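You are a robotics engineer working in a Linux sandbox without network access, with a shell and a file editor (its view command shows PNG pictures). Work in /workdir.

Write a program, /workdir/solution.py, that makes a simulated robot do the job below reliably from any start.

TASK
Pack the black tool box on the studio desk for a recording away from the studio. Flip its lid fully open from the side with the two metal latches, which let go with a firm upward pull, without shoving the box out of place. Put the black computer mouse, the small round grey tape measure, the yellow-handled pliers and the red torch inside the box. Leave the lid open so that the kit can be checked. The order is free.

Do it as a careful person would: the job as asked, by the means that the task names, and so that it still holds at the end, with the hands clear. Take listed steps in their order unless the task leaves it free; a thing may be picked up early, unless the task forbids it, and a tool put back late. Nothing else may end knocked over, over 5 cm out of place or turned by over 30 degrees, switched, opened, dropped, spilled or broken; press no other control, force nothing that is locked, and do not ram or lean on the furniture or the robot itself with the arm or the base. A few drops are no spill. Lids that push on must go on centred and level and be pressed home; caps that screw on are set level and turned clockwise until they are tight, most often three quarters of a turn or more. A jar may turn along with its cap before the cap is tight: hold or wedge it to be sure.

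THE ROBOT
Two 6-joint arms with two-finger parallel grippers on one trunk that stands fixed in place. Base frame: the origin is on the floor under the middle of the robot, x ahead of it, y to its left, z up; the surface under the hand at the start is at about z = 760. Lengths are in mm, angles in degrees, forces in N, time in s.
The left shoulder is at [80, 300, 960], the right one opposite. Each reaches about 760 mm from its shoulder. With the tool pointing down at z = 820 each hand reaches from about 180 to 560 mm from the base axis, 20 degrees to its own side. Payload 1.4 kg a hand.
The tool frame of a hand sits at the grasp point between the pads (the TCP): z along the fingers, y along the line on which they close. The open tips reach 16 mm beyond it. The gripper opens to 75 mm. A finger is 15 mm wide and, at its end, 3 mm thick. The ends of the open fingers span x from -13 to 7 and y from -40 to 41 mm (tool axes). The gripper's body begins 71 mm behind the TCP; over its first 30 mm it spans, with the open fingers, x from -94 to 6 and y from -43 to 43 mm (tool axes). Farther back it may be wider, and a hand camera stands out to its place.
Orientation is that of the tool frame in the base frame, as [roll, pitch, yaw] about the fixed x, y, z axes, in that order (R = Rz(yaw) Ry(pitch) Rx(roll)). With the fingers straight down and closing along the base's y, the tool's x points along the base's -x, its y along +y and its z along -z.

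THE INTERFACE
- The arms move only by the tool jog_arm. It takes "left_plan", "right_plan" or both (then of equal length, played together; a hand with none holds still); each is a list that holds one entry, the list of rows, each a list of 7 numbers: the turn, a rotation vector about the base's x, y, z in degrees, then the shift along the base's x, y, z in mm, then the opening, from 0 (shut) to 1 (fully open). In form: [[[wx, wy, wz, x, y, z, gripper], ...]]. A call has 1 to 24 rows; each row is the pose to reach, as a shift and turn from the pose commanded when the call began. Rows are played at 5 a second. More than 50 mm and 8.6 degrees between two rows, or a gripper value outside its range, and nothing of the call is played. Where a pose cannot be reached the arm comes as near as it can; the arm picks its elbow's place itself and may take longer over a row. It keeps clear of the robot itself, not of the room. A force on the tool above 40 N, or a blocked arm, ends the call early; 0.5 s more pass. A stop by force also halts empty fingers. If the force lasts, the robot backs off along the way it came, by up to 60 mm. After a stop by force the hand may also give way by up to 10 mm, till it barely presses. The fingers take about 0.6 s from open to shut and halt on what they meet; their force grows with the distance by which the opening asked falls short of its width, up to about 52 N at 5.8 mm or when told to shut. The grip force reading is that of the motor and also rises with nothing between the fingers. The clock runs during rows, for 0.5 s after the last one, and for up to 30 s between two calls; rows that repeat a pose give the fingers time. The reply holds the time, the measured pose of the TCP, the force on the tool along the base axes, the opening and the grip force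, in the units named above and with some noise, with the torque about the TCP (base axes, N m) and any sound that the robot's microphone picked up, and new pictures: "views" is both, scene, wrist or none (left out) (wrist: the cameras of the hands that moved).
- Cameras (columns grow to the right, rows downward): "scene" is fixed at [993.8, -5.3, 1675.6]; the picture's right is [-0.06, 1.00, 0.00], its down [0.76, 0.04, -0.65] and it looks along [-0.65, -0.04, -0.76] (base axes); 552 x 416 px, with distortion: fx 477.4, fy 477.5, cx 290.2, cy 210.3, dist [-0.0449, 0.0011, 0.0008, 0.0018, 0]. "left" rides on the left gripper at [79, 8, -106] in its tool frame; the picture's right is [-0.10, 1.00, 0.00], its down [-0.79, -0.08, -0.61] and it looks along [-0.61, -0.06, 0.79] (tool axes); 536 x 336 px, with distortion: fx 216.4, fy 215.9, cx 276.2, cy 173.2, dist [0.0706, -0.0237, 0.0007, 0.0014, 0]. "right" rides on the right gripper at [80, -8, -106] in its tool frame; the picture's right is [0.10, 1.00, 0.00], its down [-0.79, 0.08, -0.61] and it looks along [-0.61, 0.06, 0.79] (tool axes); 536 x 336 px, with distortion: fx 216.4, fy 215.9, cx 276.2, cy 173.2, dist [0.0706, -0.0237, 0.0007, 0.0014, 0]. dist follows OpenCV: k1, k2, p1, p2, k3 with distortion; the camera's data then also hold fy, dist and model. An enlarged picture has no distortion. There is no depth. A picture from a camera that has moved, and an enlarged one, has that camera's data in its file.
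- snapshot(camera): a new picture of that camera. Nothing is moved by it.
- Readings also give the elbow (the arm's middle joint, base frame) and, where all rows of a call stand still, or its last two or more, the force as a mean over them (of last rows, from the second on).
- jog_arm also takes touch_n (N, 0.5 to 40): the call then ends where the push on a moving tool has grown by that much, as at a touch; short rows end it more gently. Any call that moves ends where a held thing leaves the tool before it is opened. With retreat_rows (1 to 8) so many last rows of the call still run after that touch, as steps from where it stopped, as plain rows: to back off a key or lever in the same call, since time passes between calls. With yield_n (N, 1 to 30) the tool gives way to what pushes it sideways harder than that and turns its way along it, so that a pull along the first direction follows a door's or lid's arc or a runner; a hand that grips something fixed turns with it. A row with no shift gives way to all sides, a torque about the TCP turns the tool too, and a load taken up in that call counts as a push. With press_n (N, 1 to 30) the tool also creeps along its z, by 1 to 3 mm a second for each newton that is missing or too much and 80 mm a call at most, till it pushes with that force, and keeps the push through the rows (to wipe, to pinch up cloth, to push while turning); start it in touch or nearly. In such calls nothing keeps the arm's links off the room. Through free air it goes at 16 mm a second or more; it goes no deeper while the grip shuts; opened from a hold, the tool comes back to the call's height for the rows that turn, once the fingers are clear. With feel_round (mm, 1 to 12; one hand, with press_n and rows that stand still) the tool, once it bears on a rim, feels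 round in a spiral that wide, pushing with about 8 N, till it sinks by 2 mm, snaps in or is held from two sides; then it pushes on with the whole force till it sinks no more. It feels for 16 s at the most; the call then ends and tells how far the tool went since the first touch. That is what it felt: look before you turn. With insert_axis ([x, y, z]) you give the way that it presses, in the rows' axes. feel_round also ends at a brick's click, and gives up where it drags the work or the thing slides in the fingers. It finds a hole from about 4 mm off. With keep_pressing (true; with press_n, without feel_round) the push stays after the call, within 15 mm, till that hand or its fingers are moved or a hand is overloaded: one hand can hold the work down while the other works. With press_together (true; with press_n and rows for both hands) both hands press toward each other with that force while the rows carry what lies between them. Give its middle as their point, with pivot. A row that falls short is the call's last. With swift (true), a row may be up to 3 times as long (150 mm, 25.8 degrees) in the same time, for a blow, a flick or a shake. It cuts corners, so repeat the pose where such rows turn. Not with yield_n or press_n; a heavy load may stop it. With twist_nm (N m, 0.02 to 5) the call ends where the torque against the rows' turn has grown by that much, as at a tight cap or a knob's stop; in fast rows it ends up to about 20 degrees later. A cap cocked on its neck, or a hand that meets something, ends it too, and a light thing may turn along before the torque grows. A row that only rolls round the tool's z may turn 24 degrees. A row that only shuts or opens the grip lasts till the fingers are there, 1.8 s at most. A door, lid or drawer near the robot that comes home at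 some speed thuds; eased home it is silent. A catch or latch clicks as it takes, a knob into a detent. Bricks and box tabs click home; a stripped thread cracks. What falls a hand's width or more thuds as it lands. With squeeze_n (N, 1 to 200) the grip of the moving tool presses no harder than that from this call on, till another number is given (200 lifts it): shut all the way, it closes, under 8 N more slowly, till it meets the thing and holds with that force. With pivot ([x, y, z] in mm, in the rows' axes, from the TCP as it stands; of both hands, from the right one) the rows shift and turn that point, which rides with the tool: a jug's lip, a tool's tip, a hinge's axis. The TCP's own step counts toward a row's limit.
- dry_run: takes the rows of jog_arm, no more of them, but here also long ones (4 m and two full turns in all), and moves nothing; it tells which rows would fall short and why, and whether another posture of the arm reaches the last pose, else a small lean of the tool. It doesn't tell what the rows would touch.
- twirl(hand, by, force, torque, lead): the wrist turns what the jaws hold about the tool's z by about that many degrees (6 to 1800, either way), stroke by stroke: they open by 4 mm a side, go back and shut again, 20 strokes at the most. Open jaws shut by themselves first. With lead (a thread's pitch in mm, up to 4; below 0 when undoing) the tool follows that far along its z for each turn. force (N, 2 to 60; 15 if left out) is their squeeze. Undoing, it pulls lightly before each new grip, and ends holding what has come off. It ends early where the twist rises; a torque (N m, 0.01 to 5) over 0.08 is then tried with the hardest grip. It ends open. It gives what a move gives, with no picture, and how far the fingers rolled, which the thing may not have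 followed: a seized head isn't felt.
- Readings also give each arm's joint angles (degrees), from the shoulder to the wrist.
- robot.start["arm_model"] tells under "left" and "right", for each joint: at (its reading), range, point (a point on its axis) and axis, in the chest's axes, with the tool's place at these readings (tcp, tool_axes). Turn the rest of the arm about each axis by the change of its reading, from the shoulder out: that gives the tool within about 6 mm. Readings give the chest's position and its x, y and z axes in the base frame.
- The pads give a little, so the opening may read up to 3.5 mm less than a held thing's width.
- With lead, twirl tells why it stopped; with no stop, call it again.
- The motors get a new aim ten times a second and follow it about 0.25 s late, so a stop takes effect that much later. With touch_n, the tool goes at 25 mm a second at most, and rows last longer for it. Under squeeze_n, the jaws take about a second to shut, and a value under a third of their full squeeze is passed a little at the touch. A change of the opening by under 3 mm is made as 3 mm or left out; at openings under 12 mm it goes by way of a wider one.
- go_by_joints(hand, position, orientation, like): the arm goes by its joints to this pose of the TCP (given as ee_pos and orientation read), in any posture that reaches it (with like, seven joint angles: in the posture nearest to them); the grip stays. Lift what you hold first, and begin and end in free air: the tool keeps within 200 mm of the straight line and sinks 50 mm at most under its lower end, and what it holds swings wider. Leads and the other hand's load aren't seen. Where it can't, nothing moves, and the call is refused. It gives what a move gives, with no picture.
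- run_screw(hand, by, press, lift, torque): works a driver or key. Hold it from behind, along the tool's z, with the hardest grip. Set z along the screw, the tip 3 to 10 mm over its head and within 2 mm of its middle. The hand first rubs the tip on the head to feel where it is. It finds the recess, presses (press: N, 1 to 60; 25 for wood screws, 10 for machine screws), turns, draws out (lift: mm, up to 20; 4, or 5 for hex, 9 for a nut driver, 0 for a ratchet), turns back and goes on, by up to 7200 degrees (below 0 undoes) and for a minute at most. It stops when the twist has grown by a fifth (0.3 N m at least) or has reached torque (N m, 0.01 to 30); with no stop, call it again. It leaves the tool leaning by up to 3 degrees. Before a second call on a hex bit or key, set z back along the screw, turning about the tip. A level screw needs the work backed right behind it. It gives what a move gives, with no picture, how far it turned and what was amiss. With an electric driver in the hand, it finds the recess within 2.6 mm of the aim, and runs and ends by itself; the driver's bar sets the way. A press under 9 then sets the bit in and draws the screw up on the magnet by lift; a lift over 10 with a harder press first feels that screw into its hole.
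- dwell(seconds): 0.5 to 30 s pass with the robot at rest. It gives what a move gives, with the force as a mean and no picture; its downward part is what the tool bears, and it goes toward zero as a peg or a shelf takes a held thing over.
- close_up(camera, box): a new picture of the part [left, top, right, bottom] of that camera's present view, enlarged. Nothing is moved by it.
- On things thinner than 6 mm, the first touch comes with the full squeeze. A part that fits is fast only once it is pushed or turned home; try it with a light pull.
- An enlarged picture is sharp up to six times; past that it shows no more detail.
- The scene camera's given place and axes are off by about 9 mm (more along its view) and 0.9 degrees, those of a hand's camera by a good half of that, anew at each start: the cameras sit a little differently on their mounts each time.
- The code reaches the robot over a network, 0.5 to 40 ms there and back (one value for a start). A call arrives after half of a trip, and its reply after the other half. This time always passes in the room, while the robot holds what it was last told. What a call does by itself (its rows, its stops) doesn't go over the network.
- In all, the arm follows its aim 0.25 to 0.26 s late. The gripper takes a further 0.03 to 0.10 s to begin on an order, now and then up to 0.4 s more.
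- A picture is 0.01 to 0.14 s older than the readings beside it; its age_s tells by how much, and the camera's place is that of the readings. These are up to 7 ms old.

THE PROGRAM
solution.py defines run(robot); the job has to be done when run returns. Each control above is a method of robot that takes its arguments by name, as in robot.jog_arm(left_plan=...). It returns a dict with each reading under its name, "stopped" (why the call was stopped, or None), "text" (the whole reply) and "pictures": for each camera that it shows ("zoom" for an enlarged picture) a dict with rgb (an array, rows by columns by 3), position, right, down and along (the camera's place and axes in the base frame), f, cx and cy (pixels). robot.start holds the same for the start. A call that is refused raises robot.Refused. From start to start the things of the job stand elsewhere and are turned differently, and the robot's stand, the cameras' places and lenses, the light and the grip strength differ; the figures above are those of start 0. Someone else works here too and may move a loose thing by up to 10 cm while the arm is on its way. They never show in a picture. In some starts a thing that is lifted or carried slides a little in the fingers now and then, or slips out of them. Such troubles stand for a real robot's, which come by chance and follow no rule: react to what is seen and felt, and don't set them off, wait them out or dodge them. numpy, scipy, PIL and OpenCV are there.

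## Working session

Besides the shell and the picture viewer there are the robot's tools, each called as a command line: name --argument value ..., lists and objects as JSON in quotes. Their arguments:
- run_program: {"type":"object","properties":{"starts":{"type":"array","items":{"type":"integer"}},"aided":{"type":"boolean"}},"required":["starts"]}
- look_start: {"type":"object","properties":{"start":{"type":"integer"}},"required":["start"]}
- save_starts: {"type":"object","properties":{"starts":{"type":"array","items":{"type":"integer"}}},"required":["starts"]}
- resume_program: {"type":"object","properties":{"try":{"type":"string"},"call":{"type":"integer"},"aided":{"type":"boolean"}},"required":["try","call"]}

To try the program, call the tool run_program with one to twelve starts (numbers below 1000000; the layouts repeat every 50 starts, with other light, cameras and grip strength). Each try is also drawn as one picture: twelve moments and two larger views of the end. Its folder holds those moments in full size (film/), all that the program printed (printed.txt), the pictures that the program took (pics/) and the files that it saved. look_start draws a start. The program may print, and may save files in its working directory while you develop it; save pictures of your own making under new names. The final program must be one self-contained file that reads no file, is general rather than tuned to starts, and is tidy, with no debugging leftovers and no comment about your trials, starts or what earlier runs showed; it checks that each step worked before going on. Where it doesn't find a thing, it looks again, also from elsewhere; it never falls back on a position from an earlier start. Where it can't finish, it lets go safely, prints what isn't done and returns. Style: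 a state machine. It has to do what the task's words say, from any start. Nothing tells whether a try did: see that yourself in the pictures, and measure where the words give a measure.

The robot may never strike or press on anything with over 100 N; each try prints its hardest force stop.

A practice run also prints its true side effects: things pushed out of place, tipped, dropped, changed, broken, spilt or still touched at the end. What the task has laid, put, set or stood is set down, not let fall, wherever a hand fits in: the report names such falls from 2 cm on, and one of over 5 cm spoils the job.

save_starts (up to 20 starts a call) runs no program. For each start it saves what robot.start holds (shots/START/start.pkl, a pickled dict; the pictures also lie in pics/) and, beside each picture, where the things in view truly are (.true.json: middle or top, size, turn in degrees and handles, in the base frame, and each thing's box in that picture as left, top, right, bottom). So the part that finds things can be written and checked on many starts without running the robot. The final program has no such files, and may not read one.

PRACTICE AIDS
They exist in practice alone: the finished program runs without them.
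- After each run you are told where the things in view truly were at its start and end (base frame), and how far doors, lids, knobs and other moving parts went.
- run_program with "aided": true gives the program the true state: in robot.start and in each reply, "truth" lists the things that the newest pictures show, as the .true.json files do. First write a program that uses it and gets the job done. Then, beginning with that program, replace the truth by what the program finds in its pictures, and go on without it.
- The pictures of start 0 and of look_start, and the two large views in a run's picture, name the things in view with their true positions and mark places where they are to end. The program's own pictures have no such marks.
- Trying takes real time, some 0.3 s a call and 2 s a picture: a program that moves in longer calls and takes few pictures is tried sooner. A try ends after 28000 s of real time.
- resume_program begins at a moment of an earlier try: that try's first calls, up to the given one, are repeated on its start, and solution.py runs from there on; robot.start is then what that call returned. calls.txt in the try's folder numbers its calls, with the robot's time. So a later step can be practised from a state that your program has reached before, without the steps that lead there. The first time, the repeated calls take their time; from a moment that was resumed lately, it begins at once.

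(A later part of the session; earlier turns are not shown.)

View /workdir/view/v.png

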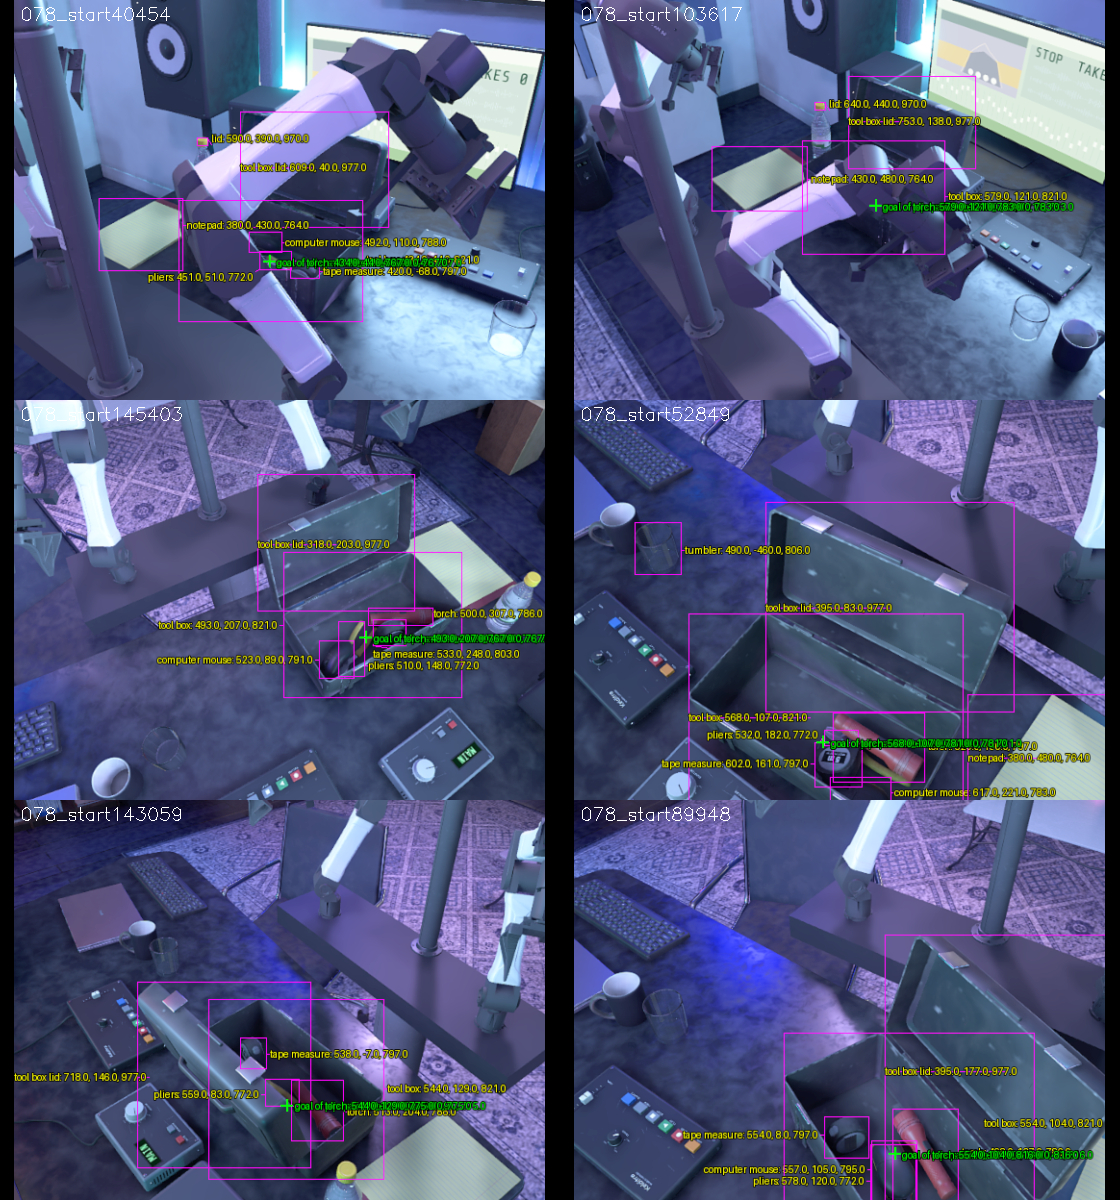

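```bash
cd /workdir; cmp solution.py dev/final_077.py && echo same; wc -l solution.py; ls; ls dev | head -100; grep -n "^def \|^class \|    def " solution.py
```

```text
same
2084 solution.py
__pycache__
cache
dev
pics
runs
shots
solution.py
start0
view
audit_a.txt
audit_b.txt
boxD.pkl
boxP.pkl
boxes50.pkl
build.sh
common.py
data.py
dry.py
e200.py
e201.py
e202.py
e203.py
e204.py
e205.py
ends.py
eps.py
fake.py
feas.py
feas2.py
final.sh
final_058.py
final_077.py
inbox.py
kin.py
lib0.py
mkck.py
mkstate.py
mont.py
off.py
ov_arm.py
p0_head.py
p1_kin.py
p2_eye.py
p2b_cal.py
p2c_find.py
p3_arm.py
p3_old7.bak
p4_box.py
p4_old.bak
p4_old2.bak
p4_old3.bak
p5_old.bak
p5_old2.bak
p5_old3.bak
p5_things.py
p6_job.py
p6_old.bak
p6_old2.bak
p6_old3.bak
p6_old4.bak
p6_old5.bak
p6_old6.bak
p6_old7.bak
probe_bot.py
probe_latch.py
sfm.py
sim.py
sim2.py
sim3.py
sim4.py
state.py
sub.py
sv.py
t1.py
t10.py
t100.py
t101.py
t102.py
t103.py
t104.py
t105.py
t106.py
t107.py
t108.py
t109.py
t11.py
t110.py
t111.py
t112.py
t113.py
t114.py
t115.py
t116.py
t117.py
t118.py
t119.py
t12.py
t120.py
t121.py
t13.py
t130.py
t131.py
t132.py
t14.py
t140.py
t141.py
t142.py
t143.py
t144.py
27:def unit(v):
32:def turn(axis, degrees):
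38:def rotvec(matrix):
42:def rotmat(vector):
46:def wrap(degrees, period=360.0):
50:def about(axis, degrees):
61:def apply(matrix, vector):
65:def tool_axes(yaw, tilt=0.0, lean=0.0):
71:def grid(*axes):
75:def pose_of(frame, point, axes=np.eye(3)):
80:def relative(frame):
85:def climb(score, points, spread, rounds=6, keep=8, children=200, low=-np.inf, high=np.inf):
97:def polish(score, points, spread, rounds=4, children=30, low=-np.inf, high=np.inf):
108:def peaks(points, values, apart, count):
117:def search(score, low, high, count=2000, rounds=6):
135:def arm_base(side):
139:def forward(side, q):
145:    def along(angle):
161:def inverse(side, p, axes, nearest=False):
181:def swung(side, q, shift):
183:    def tips(q):
195:def joint_room(side, q):
204:class Solid:
207:    def __init__(self, centre, half=(0, 0, 0), axes=np.eye(3), radius=0.0):
211:    def distance(self, points):
216:    def hides(self, eye, points):
222:class Balls:
225:    def __init__(self, centres, radii):
228:    def distance(self, points):
238:def hand_balls(opening):
254:def arm_balls(side, q, hand):
261:def gap(centres, radii, solids):
265:def clearance(side, q, hand, solids):
272:def straddle(point, axes, opening, floor):
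282:def joint_line(a, b, step=2.0):
287:def find_path(start, goal, is_free, rounds=1200):
289:    def passable(a, b):
296:    def grow(tree, target):
307:    def branch(tree):
341:def blur(image, sigma):
345:def reading_pose(reply, side):
350:class View:
353:    def __init__(self, side, reply):
371:    def pixels(self, points):
375:    def shows(self, points, screens=(), margin=15):
380:    def field(self, channel, sigma):
385:    def slopes(self, channel):
389:    def edges(self, channel):
396:    def busy(self):
401:    def features(self):
415:def edge(corners, facing, radius=0.0, limit=0.1, step=10.0):
426:def mirrored(shape, axis):
432:def edge_field(edges, mask, sigma):
437:def project_edges(shape, centres, axes, view):
455:def edge_support(shape, centres, axes, view, field):
470:def camera_shift(views):
479:        def score(x):
487:def match_views(views):
506:class Calibration:
512:    def __init__(self):
515:    def camera(self, view, values, play=0.0):
521:def calibrate(views, calibrations):
529:    def cameras(x):
534:    def misses(x):
566:def arc(centre, radius, plane, start=0, end=360):
571:def fourfold(*pieces):
575:def placed(shape, origin, axes):
580:def mouse_shape():
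587:def tape_shape():
595:def torch_shape():
596:    def end(hub, radius):
603:def handle_shape(side):
609:def round_shape(rings, walls):
640:def frames(places, level=DESK):
645:def agreement(shape, channel, sigma, views, origins, axes, screens=(), margin=15):
657:class Look:
663:    def __init__(self, shape, channel="grey", clear=None, step=(9, 9, 15), period=180):
667:    def clutter(self, views, origins, axes, screens):
676:    def score(self, views, places, sigma, screens=(), level=DESK, tidy=0.6):
681:    def refine(self, views, places, screens=(), level=DESK, keep=8):
690:    def adjust(self, views, place):
697:    def locate(self, views, low, high, screens=(), level=DESK, tries=60, allowed=None):
711:def front_edge(views, heights, near, far, skew):
719:def desk_brink(views):
725:def seen_chest(views):
738:class Failed(Exception):
742:def jog(orders, **options):
775:class Arm:
782:    def __init__(self, robot, side):
793:    def q(self):
797:    def pose(self):
801:    def miss(self):
805:    def width(self):
809:    def balls(self):
812:    def anchor(self):
816:    def lag(self, q):
821:    def give(self, q, force, torque=(0, 0, 0)):
828:    def order(self, q, *effort):
835:    def play(self, postures, **options):
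838:    def follow(self, line, step, **options):
846:    def straight(self, tcp, axes=None, step=10.0, **options):
853:    def settle(self, tolerance=1.5):
864:    def grip(self, opening, squeeze=None):
868:    def look(self):
873:    def solids(self, q=None, margin=0.0):
879:    def route(self, goal, solids, margin=35.0):
885:        def is_free(q):
896:    def travel(self, goal, solids, margin=35.0):
912:class Box:
919:    def __init__(self, place, angle=0.0):
923:    def frame(self):
927:    def is_open(self):
930:    def contains(self, places):
933:    def lid_frame(self, angle):
939:    def block(frame, centre, half, radius=0.0):
942:    def body(self):
945:    def walls(self):
949:    def lid(self, angle):
952:    def bar(self, angle):
955:    def skirt(self, angle):
958:    def lid_load(self, angle):
962:    def solids(self):
965:    def fittings(self, views):
969:    def agreement(self, views, states, sigma):
978:    def fit(self, views, reach, angles):
991:def room_and_gap(side, q, hand, solids, enough=25.0):
1000:def wrist_levers(side, q, way):
1007:class Lift:
1015:    def __init__(self, box, side, angle, solids, lean=0.0, load=0.0):
1020:    def poses(self, angle, back=0.0, choices=None):
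1028:    def posture(self, angle, back=0.0, choices=None):
1031:    def holding(self, angle):
1035:    def rolled(self, tcp, axes, most, least):
1040:    def angle_at(self, tcp):
1045:    def score(self, choices):
1058:class Push:
1064:    def __init__(self, box, side, wedge, solids, holder):
1069:    def poses(self, angle, back=0.0, choices=None):
1078:    def posture(self, angle, back=0.0, choices=None):
1081:    def score(self, choices):
1096:class Blow:
1104:    def __init__(self, box, side, solids):
1108:    def posture(self, shift, choices=None, height=None):
1115:    def score(self, choices):
1125:class Flick(Blow):
1136:    def hook(self, choices):
1144:    def touch(self, choices):
1148:    def strain(self, choices):
1152:class Knock(Blow):
1161:    def touch(self, choices):
1165:    def strain(self, choices):
1171:class Kind:
1179:    def __init__(self, name, look, sure, balls, width, height, along, lean, skew, weight, squeeze, press):
1185:    def fits(self, width):
1188:    def solid(self, place, level=DESK):
1192:def pliers(spread):
1223:class Thing:
1226:    def __init__(self, forms):
1232:    def frame(self):
1235:    def lay(self, origin, axes):
1238:    def doubt(self, place):
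1242:    def solids(self):
1246:def backed(tcp, axes, back, up=0.0):
1251:def comfort(count, checks):
1262:def hand_margin(side, tcp, axes, opening, solids):
1270:class Reach:
1275:    def __init__(self, box, side, solids):
1276:        def score(x):
1289:    def pose(box, x):
1293:class Move:
1301:    def __init__(self, thing, side, solids):
1307:    def grip(self, choices):
1314:    def grasp(self, frame, choices):
1320:    def hold(self):
1323:    def load(self, choices):
1328:    def strain(self, choices):
1333:    def pick_checks(self, frame, choices, solids):
1334:        def check(rows, limit):
1338:        def in_sight(rows):
1345:    def place_checks(self, tcp, axes, load):
1346:        def check(rows, back, up):
1355:    def picks(self, choices):
1358:    def seek(self, targets, low, high, spread):
1372:class Packing(Move):
1377:    def __init__(self, thing, side, solids, box, reach, packed, anywhere=False):
1385:    def target(self, choices):
1397:    def score(self, choices):
1410:class Staging(Move):
1413:    def __init__(self, thing, side, solids, doubtful, brink, packing, early=False):
1419:    def spot(self, choices):
1422:    def target(self, choices):
1425:    def score(self, choices):
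1451:def own(side, q):
1456:class Job:
1459:    def __init__(self, robot):
1471:    def room(self, but=None):
1476:    def around(self, arm):
1480:    def on_desk(self, places):
1483:    def go(self, arm, q, margin=35.0):
1487:    def park(self, arm):
1492:    def survey(self):
1521:    def find_latches(self):
1536:    def look_at(self, arms, points, distance, screens, earlier, facing=UP):
1538:        def score(q):
1557:    def find_box(self):
1577:    def spot(self, thing, centre, reach, in_box):
1582:        def allowed(places):
1586:        def doubt(kind, place):
1606:    def seek(self, thing, areas):
1620:    def find(self):
1640:    def come_to_bar(self, lift):
1647:    def take_bar(self, arm, lift, firmly=False):
1667:    def check_bar(self, arm):
1671:    def leave_bar(self, arm, lift, angle):
1676:    def move_bar(self, arm, lift, height):
1698:    def lower_bar(self, arm, lift):
1711:    def set_back(self, arm, lift):
1719:    def lid_comes(self, arm, lift):
1735:    def plan_unlatch(self):
1747:    def jolt(self, arm, lift, blow, level):
1749:        def tugged(back, up, roll):
1767:    def unlatch(self):
1800:    def plan_lid(self):
1815:    def swing_lid(self, arm, lift):
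1822:    def open_lid(self):
1860:    def plan_move(self, thing):
1871:        def packings(anywhere):
1887:    def choose_for_lid(self):
1895:    def choose(self):
1919:    def lies_there(self, arm, thing, trust):
1937:    def pick(self):
1973:    def carry(self, arm, pose, step, slack=12.0, tolerance=2.5):
1982:    def let_go(self, arm):
1990:    def set_down(self, arm, way, slack=45.0):
2003:    def put(self):
2014:    def check(self):
2023:    def lower(self, arm):
2030:    def empty(self, arm):
2048:    def recover(self):
2059:    def finish(self):
2070:    def report(self):
2076:def run(robot):
```

```bash
cd /workdir; sed -n 1,140p solution.py
```

```text
"""Open the tool box and pack the mouse, the tape measure, the pliers and the torch into it.

The hand cameras calibrate the arms and find everything by its edges. `Job` is the state machine:
survey, find_latches, unlatch, open_lid, then pick, put and check for each thing, and finish. `choose`
selects the next step, `find` looks for a thing that is not where it was, and `recover` follows a failure.
Lengths are in mm, angles in degrees and forces in N, all in the robot's base frame.
"""

import copy
import functools
import itertools
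import re

import cv2
import numpy as np
from scipy.spatial.transform import Rotation

DESK = 760.0
OPEN = 75.0
UP = np.array([0.0, 0.0, 1.0])
SIDES = {"left": 1.0, "right": -1.0}
RANDOM = np.random.default_rng(1)


# ---------------------------------------------------------------- geometry

def unit(v):
    v = np.asarray(v, float)
    return v / np.maximum(np.linalg.norm(v, axis=-1, keepdims=True), 1e-9)


def turn(axis, degrees):
    """Rotation matrix (or a stack of them) about an axis."""
    vectors = np.multiply.outer(np.asarray(degrees, float), unit(axis))
    return Rotation.from_rotvec(vectors.reshape(-1, 3), degrees=True).as_matrix().reshape(vectors.shape[:-1] + (3, 3))


def rotvec(matrix):
    return Rotation.from_matrix(matrix).as_rotvec(degrees=True)


def rotmat(vector):
    return Rotation.from_rotvec(vector, degrees=True).as_matrix()


def wrap(degrees, period=360.0):
    return (degrees + period / 2) % period - period / 2


def about(axis, degrees):
    """Rotation matrices about the x (0), y (1) or z (2) axis."""
    angle = np.radians(np.asarray(degrees, float))
    i, j = (axis + 1) % 3, (axis + 2) % 3
    matrix = np.zeros(angle.shape + (3, 3))
    matrix[..., axis, axis] = 1
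    matrix[..., i, i] = matrix[..., j, j] = np.cos(angle)
    matrix[..., j, i], matrix[..., i, j] = np.sin(angle), -np.sin(angle)
    return matrix


def apply(matrix, vector):
    return (matrix @ np.asarray(vector, float)[..., None])[..., 0]


def tool_axes(yaw, tilt=0.0, lean=0.0):
    """Fingers down with the camera behind them, seen along `yaw`; `tilt` swings
    the fingers forward about the closing line, `lean` swings them sideways."""
    return about(2, yaw) @ about(0, lean) @ about(1, 180.0 - np.asarray(tilt))


def grid(*axes):
    return np.stack(np.meshgrid(*axes, indexing="ij"), -1).reshape(-1, len(axes)).astype(float)


def pose_of(frame, point, axes=np.eye(3)):
    """A point and axes given in a frame (origin, axes), in the base frame."""
    return frame[0] + apply(frame[1], point), frame[1] @ axes


def relative(frame):
    """The base frame as seen from a frame."""
    return -frame[0] @ frame[1], frame[1].T


def climb(score, points, spread, rounds=6, keep=8, children=200, low=-np.inf, high=np.inf):
    """Best point and score of a random search that narrows round the best of `points`."""
    values = score(points)
    for i in range(rounds):
        best = np.argsort(-values)[:keep]
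        noise = RANDOM.normal(size=(children, points.shape[1]))
        noise *= (RANDOM.uniform(size=noise.shape) < 0.7) * np.multiply(spread, 0.15 ** (i / rounds))
        new = np.clip(points[RANDOM.choice(best, children)] + noise, low, high)
        points, values = np.vstack([points[best], new]), np.append(values[best], score(new))
    return points[values.argmax()], values.max()


def polish(score, points, spread, rounds=4, children=30, low=-np.inf, high=np.inf):
    """Let each of several points climb to its own nearest peak; returns them and their scores."""
    for i in range(rounds):
        noise = RANDOM.normal(size=(len(points), children, points.shape[1])) * np.multiply(spread, 0.15 ** (i / rounds))
        noise *= (RANDOM.uniform(size=noise.shape) < 0.7) * (np.arange(children) > 0)[:, None]
        trials = np.clip(points[:, None] + noise, low, high)
        values = score(trials.reshape(-1, points.shape[1])).reshape(len(points), children)
        points = trials[np.arange(len(points)), values.argmax(1)]
    return points, values.max(1)


def peaks(points, values, apart, count):
    """Indices of the best points that lie apart from each other."""
    found, left = [], np.argsort(-values)
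    while len(left) and len(found) < count:
        found.append(left[0])
        left = left[np.linalg.norm(points[left] - points[left[0]], axis=1) > apart]
    return found


def search(score, low, high, count=2000, rounds=6):
    """Best point and score between two corners."""
    low, high = np.array(low, float), np.array(high, float)
    points = RANDOM.uniform(low, high, (count, len(low)))
    return climb(score, points, 0.12 * (high - low), rounds, max(count // 200, 8), max(count // 6, 200), low, high)


# -------------------------------------------------------------- kinematics
# Joints: base yaw, shoulder, elbow, wrist pitch, wrist yaw, roll (degrees).

Q_LOW = np.array([-120.0, -88.0, 2.0, -88.0, -88.0, -118.0])
Q_HIGH = np.array([120.0, 118.0, 175.0, 88.0, 88.0, 118.0])
ZEROS = {side: np.zeros(6) for side in SIDES}  # true angles less readings, once calibrated
CAMERA = np.array([80.0, 0.0, -106.0])
SHOULDER, UPPER_ARM, FOREARM, WRIST, HAND, CRANK = 20.0, 264.0, 252.2, 74.0, 166.3, 44.0
FOREARM_BEND = np.arctan2(60.0, 245.0)


def arm_base(side):
    return np.array([60.0, 300.0 * SIDES[side], 960.0])


def forward(side, q):
    """TCP, tool axes and the points (shoulder, elbow, forearm root, wrist, wrist centre, wrist motor)."""
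```

```bash
cd /workdir; sed -n 736,1170p solution.py
```

```text
# -------------------------------------------------------------------- arms

class Failed(Exception):
    """A step did not work; the state machine decides what follows."""


def jog(orders, **options):
    """Play equally long lists of poses on one or both arms; False after a stop or a row that fell short."""
    arms = list(orders)
    rows, last = [], [arm.aim for arm in arms]
    for poses in zip(*orders.values()):
        steps = [(new[0] - old[0], rotvec(new[1] @ old[1].T)) for new, old in zip(poses, last)]
        size = max(max(np.linalg.norm(shift) / 49, np.linalg.norm(swing) / 8.45) for shift, swing in steps)
        shares = [3 / max(size, 3)] if options.get("swift") else np.linspace(0, 1, int(size) + 2)[1:]
        rows += [[(old[0] + shift * t, rotmat(swing * t) @ old[1]) for old, (shift, swing) in zip(last, steps)] for t in shares]
        last = rows[-1]
    if len(arms) == 1 and arms[0].squeeze:
        options["squeeze_n"] = arms[0].squeeze
    for i in range(0, len(rows), 24):
        parts = dict(zip(arms, zip(*rows[i:i + 24])))
        plans = {arm.side + "_plan": [np.round([[*rotvec(axes @ arm.aim[1].T), *(tcp - arm.aim[0]), arm.opening / OPEN]
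                                                for tcp, axes in part], 4).tolist()] for arm, part in parts.items()}
        reply = arms[0].robot.jog_arm(**plans, **options)
        short = re.findall(r"(\w+) hand out of reach.*?row (\d+).*?short by ([\d.]+)", reply["text"])
        gaps, last_row = {side: float(mm) for side, _, mm in short}, min((int(row) for _, row, _ in short), default=0)
        for arm in (arms[0], arms[0].other):
            arm.reply, arm.clicks = reply, arm.clicks + ("click" in reply.get("heard", ""))
            if reply["stopped"] or gaps.get(arm.side):
                arm.anchor()
                arm.adrift = True
            elif arm in parts:
                tcp, axes = parts[arm][last_row - 1]
                arm.aim = tcp, reading_pose(reply, arm.side)[1] if arm.side in gaps else axes
                arm.goal = arm.q if short else arm.goal
        if reply["stopped"] or short:
            return False
    return True


class Arm:
    """One arm, moved in true joint angles: the readings plus the calibration."""

    FRICTION = np.array([0.17, 0.1, 0.3, 0.25, 0.32, 0.3])
    STIFFNESS = np.array([90.0, 90.0, 90.0, 12.0, 12.0, 12.0])
    WRIST_LEAD = 7.5

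    def __init__(self, robot, side):
        self.robot, self.side, self.other = robot, side, None
        self.reply, self.clicks = robot.start, 0
        self.calibration = Calibration()
        self.aim = reading_pose(self.reply, side)
        self.goal = self.q
        self.heading, self.trim, self.adrift = np.zeros(6), np.zeros(6), False
        self.opening, self.squeeze = OPEN, None
        self.load, self.weight = np.zeros((0, 4)), 0.0

    @property
    def q(self):
        return inverse(self.side, *reading_pose(self.reply, self.side), nearest=True) + ZEROS[self.side]

    @property
    def pose(self):
        return forward(self.side, self.q)[:2]

    @property
    def miss(self):
        return self.pose[0] - forward(self.side, self.goal)[0]

    @property
    def width(self):
        return self.reply[self.side + "_gripper_width"]

    @property
    def balls(self):
        return np.vstack([hand_balls(max(self.opening, self.width)), self.load])

    def anchor(self):
        """Take the readings for the commanded pose."""
        self.aim, self.goal, self.trim = reading_pose(self.reply, self.side), self.q, np.zeros(6)

    def lag(self, q):
        """Degrees by which friction holds each joint back; the shoulder's grows with the arm's reach."""
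        reach = np.linalg.norm((forward(self.side, q)[2][4] - arm_base(self.side))[:2])
        return (self.FRICTION + np.eye(6)[1] * reach / 900) * self.heading

    def give(self, q, force, torque=(0, 0, 0)):
        """Degrees by which the order must lead each joint for the TCP to exert a force and a torque."""
        tcp, axes, _ = forward(self.side, q + np.vstack([np.zeros(6), np.degrees(0.001) * np.eye(6)]))
        effort = (tcp[1:] - tcp[0]) @ force + 1000 * np.radians(rotvec(axes[1:] @ axes[0].T)) @ torque
        lead = np.degrees(effort / self.STIFFNESS)
        return lead * self.WRIST_LEAD / max(*abs(lead[3:]), self.WRIST_LEAD)

    def order(self, q, *effort):
        """The pose to ask for to get to a posture, ahead of friction and load."""
        self.heading = np.clip(self.heading + (q - self.goal) / 0.15, -1, 1)
        self.goal = q
        lead = self.trim + self.lag(q) + self.give(q, *(effort or [self.weight * UP]))
        return forward(self.side, np.clip(q + lead - ZEROS[self.side], Q_LOW, Q_HIGH))[:2]

    def play(self, postures, **options):
        return jog({self: [self.order(q) for q in postures]}, **options)

    def follow(self, line, step, **options):
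        """Move along a dense line of postures, by about `step` mm a row."""
        tcp = forward(self.side, line)[0]
        length = np.maximum(np.linalg.norm(np.diff(tcp, axis=0), axis=1), 5.2 * np.linalg.norm(np.diff(line, axis=0), axis=1))
        run = np.r_[0, np.cumsum(length / np.broadcast_to(step, len(line))[1:] + 1e-9)]
        stops = np.linspace(0, run[-1], int(run[-1]) + 2)[1:]
        return self.play(np.stack([np.interp(stops, run, column) for column in line.T], 1), **options)

    def straight(self, tcp, axes=None, step=10.0, **options):
        start, start_axes, _ = forward(self.side, self.goal)
        t = np.linspace(0, 1, 25)[:, None]
        swing = np.zeros(3) if axes is None else rotvec(axes @ start_axes.T)
        line = inverse(self.side, start + (tcp - start) * t, rotmat(swing * t) @ start_axes, nearest=True)
        return self.follow(np.clip(line, Q_LOW + ZEROS[self.side] - 1, Q_HIGH + ZEROS[self.side] + 1), step, **options)

    def settle(self, tolerance=1.5):
        """In free air, work off what sag and friction leave between the goal and the readings."""
        for _ in range(4):
            if np.linalg.norm(self.miss) < tolerance:
                break
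            error = self.goal - self.q
            heading = np.where(abs(error) > 0.12, np.sign(error), self.heading)
            self.trim = np.clip(self.trim + np.where(heading * self.heading > 0, 0.8, 0.4) * error, -5, 5)
            self.heading = heading
            self.play([self.goal])

    def grip(self, opening, squeeze=None):
        self.opening, self.squeeze = float(np.clip(opening, 0, OPEN)), squeeze or self.squeeze
        jog({self: [self.aim] * 3})

    def look(self):
        view = View(self.side, {**self.reply, "pictures": self.robot.snapshot(camera=self.side)["pictures"]})
        view.position, view.axes = self.calibration.camera(view, self.calibration.values)
        return view

    def solids(self, q=None, margin=0.0):
        """The arm as an obstacle to the other one."""
        hand = np.vstack([[(-5, 0, -5, 34), (-25, 0, -40, 52), (-44, 0, -95, 62), (65, 0, -113, 42)], self.load])
        centres, radii = arm_balls(self.side, self.q if q is None else q, hand)
        return [Balls(centres, radii + margin)]

    def route(self, goal, solids, margin=35.0):
        """A line of postures round the solids, closer to them only near a tight start or goal."""
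        start, balls = self.goal, self.balls
        ends = np.array([start, goal])
        tight, least = clearance(self.side, ends, balls, solids) - 2, min(0, joint_room(self.side, ends).min() - 1)

        def is_free(q):
            away = np.linalg.norm((q[:, None] - ends) * Q_WEIGHT, axis=-1)
            needed = np.minimum(wanted, (tight + 0.03 * wanted * np.maximum(away - 2, 0)).min(1))
            return (clearance(self.side, q, balls, solids) > needed) & (joint_room(self.side, q) > least)

        for wanted in (margin, margin / 2, margin / 5):
            path = find_path(start, goal, is_free)
            if path:
                return np.vstack([joint_line(a, b, 0.5) for a, b in zip(path, path[1:])])
        raise Failed("no free path for the %s arm" % self.side)

    def travel(self, goal, solids, margin=35.0):
        """Go round the solids to a posture. After a stop the commanded pose is known only roughly, till the arm hangs free again."""
        tcp, axes = reading_pose(self.reply, self.side)
        if self.adrift and max(np.linalg.norm(tcp - self.aim[0]), 4 * np.linalg.norm(rotvec(axes @ self.aim[1].T))) > 15 + 8 * self.weight:
            self.anchor()
        line = self.route(goal, solids, margin)
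        self.trim = np.zeros(6)
        done = self.follow(line, np.clip(clearance(self.side, line, self.balls, solids) * 0.8, 8, 40))
        if done and self.adrift and not self.weight:
            self.aim, self.adrift = forward(self.side, self.q + self.lag(goal) - ZEROS[self.side])[:2], False
            return self.play([goal])
        return done


# ----------------------------------------------------------------- the box

class Box:
    """The tool box: its place (x, y, yaw) and its lid's angle."""

    HINGE = np.array([0.0, 106.0, 124.0])
    BAR_HEIGHT, LID_TOP, FLOOR, WIDE_OPEN = 191.0, 177.0, 4.0, 105.0
    INSIDE = np.array([190.0, 94.0])

    def __init__(self, place, angle=0.0):
        self.place, self.angle = np.array(place, float), angle

    @property
    def frame(self):
        return np.append(self.place[:2], DESK), about(2, self.place[2])

    @property
    def is_open(self):
        return self.angle > 98

    def contains(self, places):
        return (abs((places[..., :2] - self.place[:2]) @ self.frame[1][:2, :2]) < self.INSIDE).all(-1)

    def lid_frame(self, angle):
        """The frame in which the lid, at any angle, keeps the coordinates it has when shut."""
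        hinge, axes = pose_of(self.frame, self.HINGE, about(0, -np.asarray(angle, float)))
        return hinge - apply(axes, self.HINGE), axes

    @staticmethod
    def block(frame, centre, half, radius=0.0):
        return Solid(pose_of(frame, centre)[0], np.subtract(half, radius), frame[1], radius)

    def body(self):
        return [self.block(self.frame, (0, 0, 62), (199, 105, 62), 2)]

    def walls(self):
        return [self.block(self.frame, centre, half) for s in (-1, 1)
                for centre, half in (((0, 100 * s, 62), (199, 5, 62)), ((195 * s, 0, 62), (4, 105, 62)))]

    def lid(self, angle):
        return [self.block(self.lid_frame(angle), (0, 0, 150), (199, 105, 27), 10)]

    def bar(self, angle):
        return [self.block(self.lid_frame(angle), (0, 0, 187), (88, 12, 11), 6)]

    def skirt(self, angle):
        return [self.block(self.lid_frame(angle), (0, -102, 150), (199, 3, 27))]

    def lid_load(self, angle):
        """The force at the bar that carries the lid."""
        return 6.0 * np.cos(np.radians(angle + 16)) * self.lid_frame(angle / 2 + 10)[1][:, 2]

    def solids(self):
        return (self.walls() if self.angle > 45 else self.body()) + self.lid(self.angle) + self.bar(self.angle)

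    def fittings(self, views):
        """How well the views bear out the latches on the shut box's front and the hinges on its back."""
        return agreement(FITTING_EDGES, "grey", 0.6, views, *frames(self.place + grid((-3, 0, 3), (-3, 0, 3), [0]))).max()

    def agreement(self, views, states, sigma):
        """How well the views bear out states (x, y, yaw, lid angle) of the box."""
        body = frames(states)
        hinge, axes = pose_of(body, self.HINGE, about(0, -states[:, 3]))
        lid = hinge - apply(axes, self.HINGE), axes
        shapes = (RIM_EDGES, OPEN_LID_EDGES) if states[0, 3] > 45 else (BODY_EDGES, LID_EDGES)
        parts = [agreement(shape, "grey", sigma, views, *frame, margin=300) for shape, frame in zip(shapes, (body, lid))]
        return (np.mean(parts, 0) + np.min(parts, 0)) / 2

    def fit(self, views, reach, angles):
        """The best state within `reach` mm of the present place, and its score; a far one has to be clearly better."""
        spread = np.array([reach, reach, reach / 4])
        bounds = np.append(self.place - spread, angles[0]), np.append(self.place + spread, angles[1])
        states = RANDOM.uniform(*bounds, (reach ** 2, 4))
        states = states[peaks(states * (1, 1, 3, 1), self.agreement(views, states, 3.5), 25, 12)]
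        states = np.vstack([states, np.append(self.place, np.clip(self.angle, *angles))])
        for sigma in (2.5, 1.2, 0.6):
            states, scores = polish(lambda x: self.agreement(views, x, sigma), states, np.multiply(sigma, (4, 4, 1.2, 2)), 5, 30, *bounds)
        best = np.argmax(scores - np.interp(np.linalg.norm(states[:, :2] - self.place[:2], axis=1), (12, 40), (0, 0.09)))
        return climb(lambda x: self.agreement(views, x, 0.6), states[best, None], (1.5, 1.5, 0.4, 0.8), 4, 6, 80, *bounds)


def room_and_gap(side, q, hand, solids, enough=25.0):
    """How comfortable postures are, in mm: the lesser of their joint room and their clearance."""
    value = np.minimum(3 * joint_room(side, q), enough)
    reached = value > 0
    if reached.any():
        value[reached] = np.minimum(value[reached], clearance(side, q[reached], hand, solids))
    return np.where(reached, value, value - 60)


def wrist_levers(side, q, way):
    """The torque in N m on each wrist joint from one newton on the fingertips."""
    tcp, axes, _ = forward(side, np.nan_to_num(q)[..., None, :] + 0.01 * np.eye(7, 6, -1)[[0, 4, 5, 6]])
    tips = (tcp + 16 * axes[..., 2]) @ way
    return np.degrees(tips[..., 1:] - tips[..., :1]) / 10


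class Lift:
    """A way for one hand to hold the carry bar and raise the lid to an angle, with a load in N on the wrist.

    The bar turns in the fingers only late in the swing, where that friction no longer drags the box along.
    """

    LOW, HIGH = (-1, -45, -45, -48, -25), (1, 50, 45, 48, 25)

    def __init__(self, box, side, angle, solids, lean=0.0, load=0.0):
        self.box, self.side, self.angle, self.solids, self.lean, self.load = box, side, angle, solids, lean, load
        self.choice, self.value = search(self.score, self.LOW, self.HIGH, 1500, 5)
        self.held = None

    def poses(self, angle, back=0.0, choices=None):
        flip, tilt, first_lean, last_lean, along = (self.choice if choices is None else choices).T
        lean = first_lean + (last_lean - first_lean) * np.interp(angle, (max(self.angle - 55, 0), self.angle), (0, 1))
        axes = about(0, lean) @ tool_axes(180 * (flip > 0), tilt)
        point = np.multiply.outer(along, (1, 0, 0)) + self.box.BAR_HEIGHT * UP
        back = back + straddle(point, axes, 24, self.box.LID_TOP + 1)
        return pose_of(self.box.lid_frame(angle), point - axes[..., 2] * back[..., None], axes)

    def posture(self, angle, back=0.0, choices=None):
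        return inverse(self.side, *self.poses(angle, back, choices))

    def holding(self, angle):
        """The hand's pose at a lid angle, with the bar as it was last gripped."""
        return pose_of(self.box.lid_frame(angle), *self.held)

    def rolled(self, tcp, axes, most, least):
        """The posture with the hand rolled the way the lid opens, by as much as the joints allow."""
        q = inverse(self.side, tcp, turn(self.box.frame[1][:, 0], -np.linspace(most, least, 25)) @ axes, nearest=True)
        return q[np.minimum(joint_room(self.side, q), 8).argmax()]

    def angle_at(self, tcp):
        """The lid angle at which the hand on the bar would be as high as this."""
        angles = np.arange(56.0)
        return np.interp(tcp[2], self.holding(angles)[0][:, 2], angles)

    def score(self, choices):
        hand, values = hand_balls(45)[12:], []
        steps = [(angle, 0) for angle in np.linspace(0, self.angle, int(self.angle / 20) + 2)] + [(0, 30), (self.angle, 30)]
        for angle, back in steps:
            solids = self.solids + self.box.body() + self.box.lid(angle)
            values.append(room_and_gap(self.side, self.posture(angle, back, choices), hand, solids, 18) + (back > 0) * 6)
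        _, tilt, first_lean, last_lean, along = (choices - (0, 0, self.lean, self.lean, 0)).T
        strain = (tilt / 25) ** 2 + (first_lean / 18) ** 2 + (last_lean / 22) ** 2 + (along / 15) ** 2
        torque = self.load * abs(wrist_levers(self.side, self.posture(0, 0, choices), UP)).max(-1)
        strain += 15 * np.maximum(torque - 1.1, 0) ** 2
        return np.min(values, 0) - strain - ((choices[:, 2] - choices[:, 3]) / 30) ** 2


class Push:
    """A way for the shut fingers of the other hand to get under the raised lid and push it over."""

    LOW, HIGH = (-60, -140, -60, -60, -35, -20, -180), (60, 140, 60, 60, 20, 40, 180)
    LAST = 88.0

    def __init__(self, box, side, wedge, solids, holder):
        self.box, self.side, self.wedge, self.solids, self.holder = box, side, wedge, solids, holder
        self.first = wedge / 2
        self.choice, self.value = search(self.score, self.LOW, self.HIGH, 4000, 7)

    def poses(self, angle, back=0.0, choices=None):
        choices = self.choice if choices is None else choices
        share = ((np.asarray(angle) - self.first) / (self.LAST - self.first))[..., None]
        along, heading, rise = np.moveaxis(choices[..., 0:6:2] * (1 - share) + choices[..., 1:6:2] * share, -1, 0)
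        depth = np.interp(angle, (30, 75), (0, 46)) + 0 * along
        tip = pose_of(self.box.lid_frame(angle), np.stack([along, 0 * along - 68 + depth / 5, 124 + depth], -1))[0]
        axes = tool_axes(self.box.place[2] + 90 + heading, 90 + rise) @ about(2, choices[..., 6])
        return tip - axes[..., 2] * (16 + back), axes

    def posture(self, angle, back=0.0, choices=None):
        return inverse(self.side, *self.poses(angle, back, choices))

    def score(self, choices):
        hand, box, values = hand_balls(0), self.box, []
        fixed = self.solids + box.body()
        for back in (0, 35, 70):
            solids = fixed + self.holder + box.lid(self.wedge) + (box.lid(0) if back == 70 else [])
            values.append(room_and_gap(self.side, self.posture(self.first, back, choices), hand, solids))
        values.append(room_and_gap(self.side, self.posture(self.wedge, 0, choices), hand, fixed + self.holder))
        for angle in np.linspace(self.wedge, self.LAST, 6):
            q = self.posture(angle, 0, choices)
            values.append(room_and_gap(self.side, q, hand[18:], fixed + box.lid(angle)) + 8)
            if angle > 55:
                values.append(room_and_gap(self.side, q, hand[:18], box.skirt(angle)) + 8)
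        return np.min(values, 0) - 0.04 * abs(choices[:, 2:4]).sum(1) - 0.01 * abs(choices[:, :2]).sum(1)


class Blow:
    """A brisk stroke of the shut fingers that jerks the latches open while the other hand has the carry bar.

    The box is lighter than the latches' hold, so a steady pull alone mostly lifts it whole.
    Each level holds the rows of the hand on the bar and those of the striking one, as shifts in mm toward
    the hinge and upward. The former also rolls with the lid, and its EASE rows keep a freed lid from shutting.
    """

    def __init__(self, box, side, solids):
        self.box, self.side, self.solids = box, side, solids
        self.choice, self.value = search(self.score, self.LOW, self.HIGH, 5000, 8)

    def posture(self, shift, choices=None, height=None):
        """The posture with the fingertips shifted from the touch, when the box hangs by `height`."""
        origin, axes = self.box.frame
        frame = origin + (self.HANG if height is None else height) * UP, axes
        q = inverse(self.side, *pose_of(frame, *self.touch(self.choice if choices is None else choices)))
        return swung(self.side, q, axes[:, 1:] @ shift)

    def score(self, choices):
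        hand, way = hand_balls(0), [self.posture(shift, choices) for shift in ((0, 0), self.START, *self.PASSES)]
        values = [room_and_gap(self.side, q, hand[18:], self.box.solids(), 15) for q in way[:2]]
        values += [room_and_gap(self.side, q, hand, self.solids, 15) for q in way]
        rate = np.nan_to_num(np.linalg.norm(way[1] - way[0], axis=-1)) / np.linalg.norm(self.START)
        levers = wrist_levers(self.side, way[0], self.box.frame[1][:, 1:] @ unit(self.START))
        give = 1000 * (levers ** 2 / Arm.STIFFNESS[3:]).sum(-1)
        return np.min(values, 0) - self.strain(choices) - 5 * give - 10 * np.maximum(rate - 0.3, 0)


class Flick(Blow):
    """Upward, under the lip between the two latches, with the box hanging just over the desk."""

    LOW, HIGH = (-20, -75, -15, -180), (20, 75, 30, 180)
    HANG, LEAN, TUG, START, CLEAR = 36.0, 0.0, (15, 90), (-2, -52), (-42, -20)
    PASSES, EASE = ((18, 95), (-42, 75), (-2, -70), CLEAR), [(0, -31, 6)]
    LEVELS = (([(0, -20, 0), (0, -36, 0)], [(18, 93), (-42, 75), (-50, 60)]),
              ([(-22, 50, 0), (-6, -93, 0), (-22, -6, 0)], [(-18, -74), (26, -10), (-16, 129), (-50, 60)]))
    TIP = np.array([(x + t * widen, s * (3 + 6 * t), 16 - 30 * t)
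                    for x, widen in ((-8, -18), (-1, -8), (6, 2)) for s in (-1, 1) for t in np.linspace(0, 1.2, 37)])

    def hook(self, choices):
        """Tool axes, the spot of the fingertips that meets the lip, and how steeply they slope off it there."""
        axes = tool_axes(90 + choices[..., 1], 90 - choices[..., 2]) @ about(2, choices[..., 3])
        x, y, z = np.moveaxis(self.TIP @ np.swapaxes(axes, -1, -2), -1, 0)
        depth = y.max(-1, keepdims=True) - y
        low, top, high = ((z - 8 * np.maximum(depth - d, 0)).max(-1) for d in (2.5, 4.5, 5.5))
        return axes, np.stack([x[..., ::37].mean(-1), y.max(-1), top], -1), np.degrees(np.arctan2(high - low, 3))

    def touch(self, choices):
        axes, spot, _ = self.hook(choices)
        return np.multiply.outer(choices[..., 0], (1, 0, 0)) + (0, -103, 126) - spot, axes

    def strain(self, choices):
        return (choices[:, 0] / 8) ** 2 + 0.4 * np.maximum(self.hook(choices)[2] - 15, 0)


class Knock(Blow):
    """Level, on the wall under the hinge: for latches that face away, out of the arms' reach."""

    LOW, HIGH = (-120, -60, -10, -180), (120, 60, 60, 180)
    HANG, LEAN, TUG, START, CLEAR = 0.0, -8.0, (90, 80), (75, 0), (75, 0)
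    PASSES, EASE = ((-50, 0),), [(-20, 0, 14), (0, 5, 10)]
    LEVELS = (([(40, -65, 0), (105, 65, 0)], [(88, 0), (-58, 12), (30, 0), CLEAR]),
              ([(30, 25, 13), (88, 135, 9)], [(84, 0), (-63, 20), (40, -5), CLEAR]))

    def touch(self, choices):
        axes = tool_axes(choices[..., 1] - 90, 90 - choices[..., 2]) @ about(2, choices[..., 3])
        return np.multiply.outer(choices[..., 0], (1, 0, 0)) + (0, 104, 118) - 16 * axes[..., 2], axes

    def strain(self, choices):
        return 6 + (choices[:, 0] / 30) ** 2 + (choices[:, 1] / 25) ** 2 + ((choices[:, 2] - 10) / 15) ** 2


# -------------------------------------------------------------- the things
```

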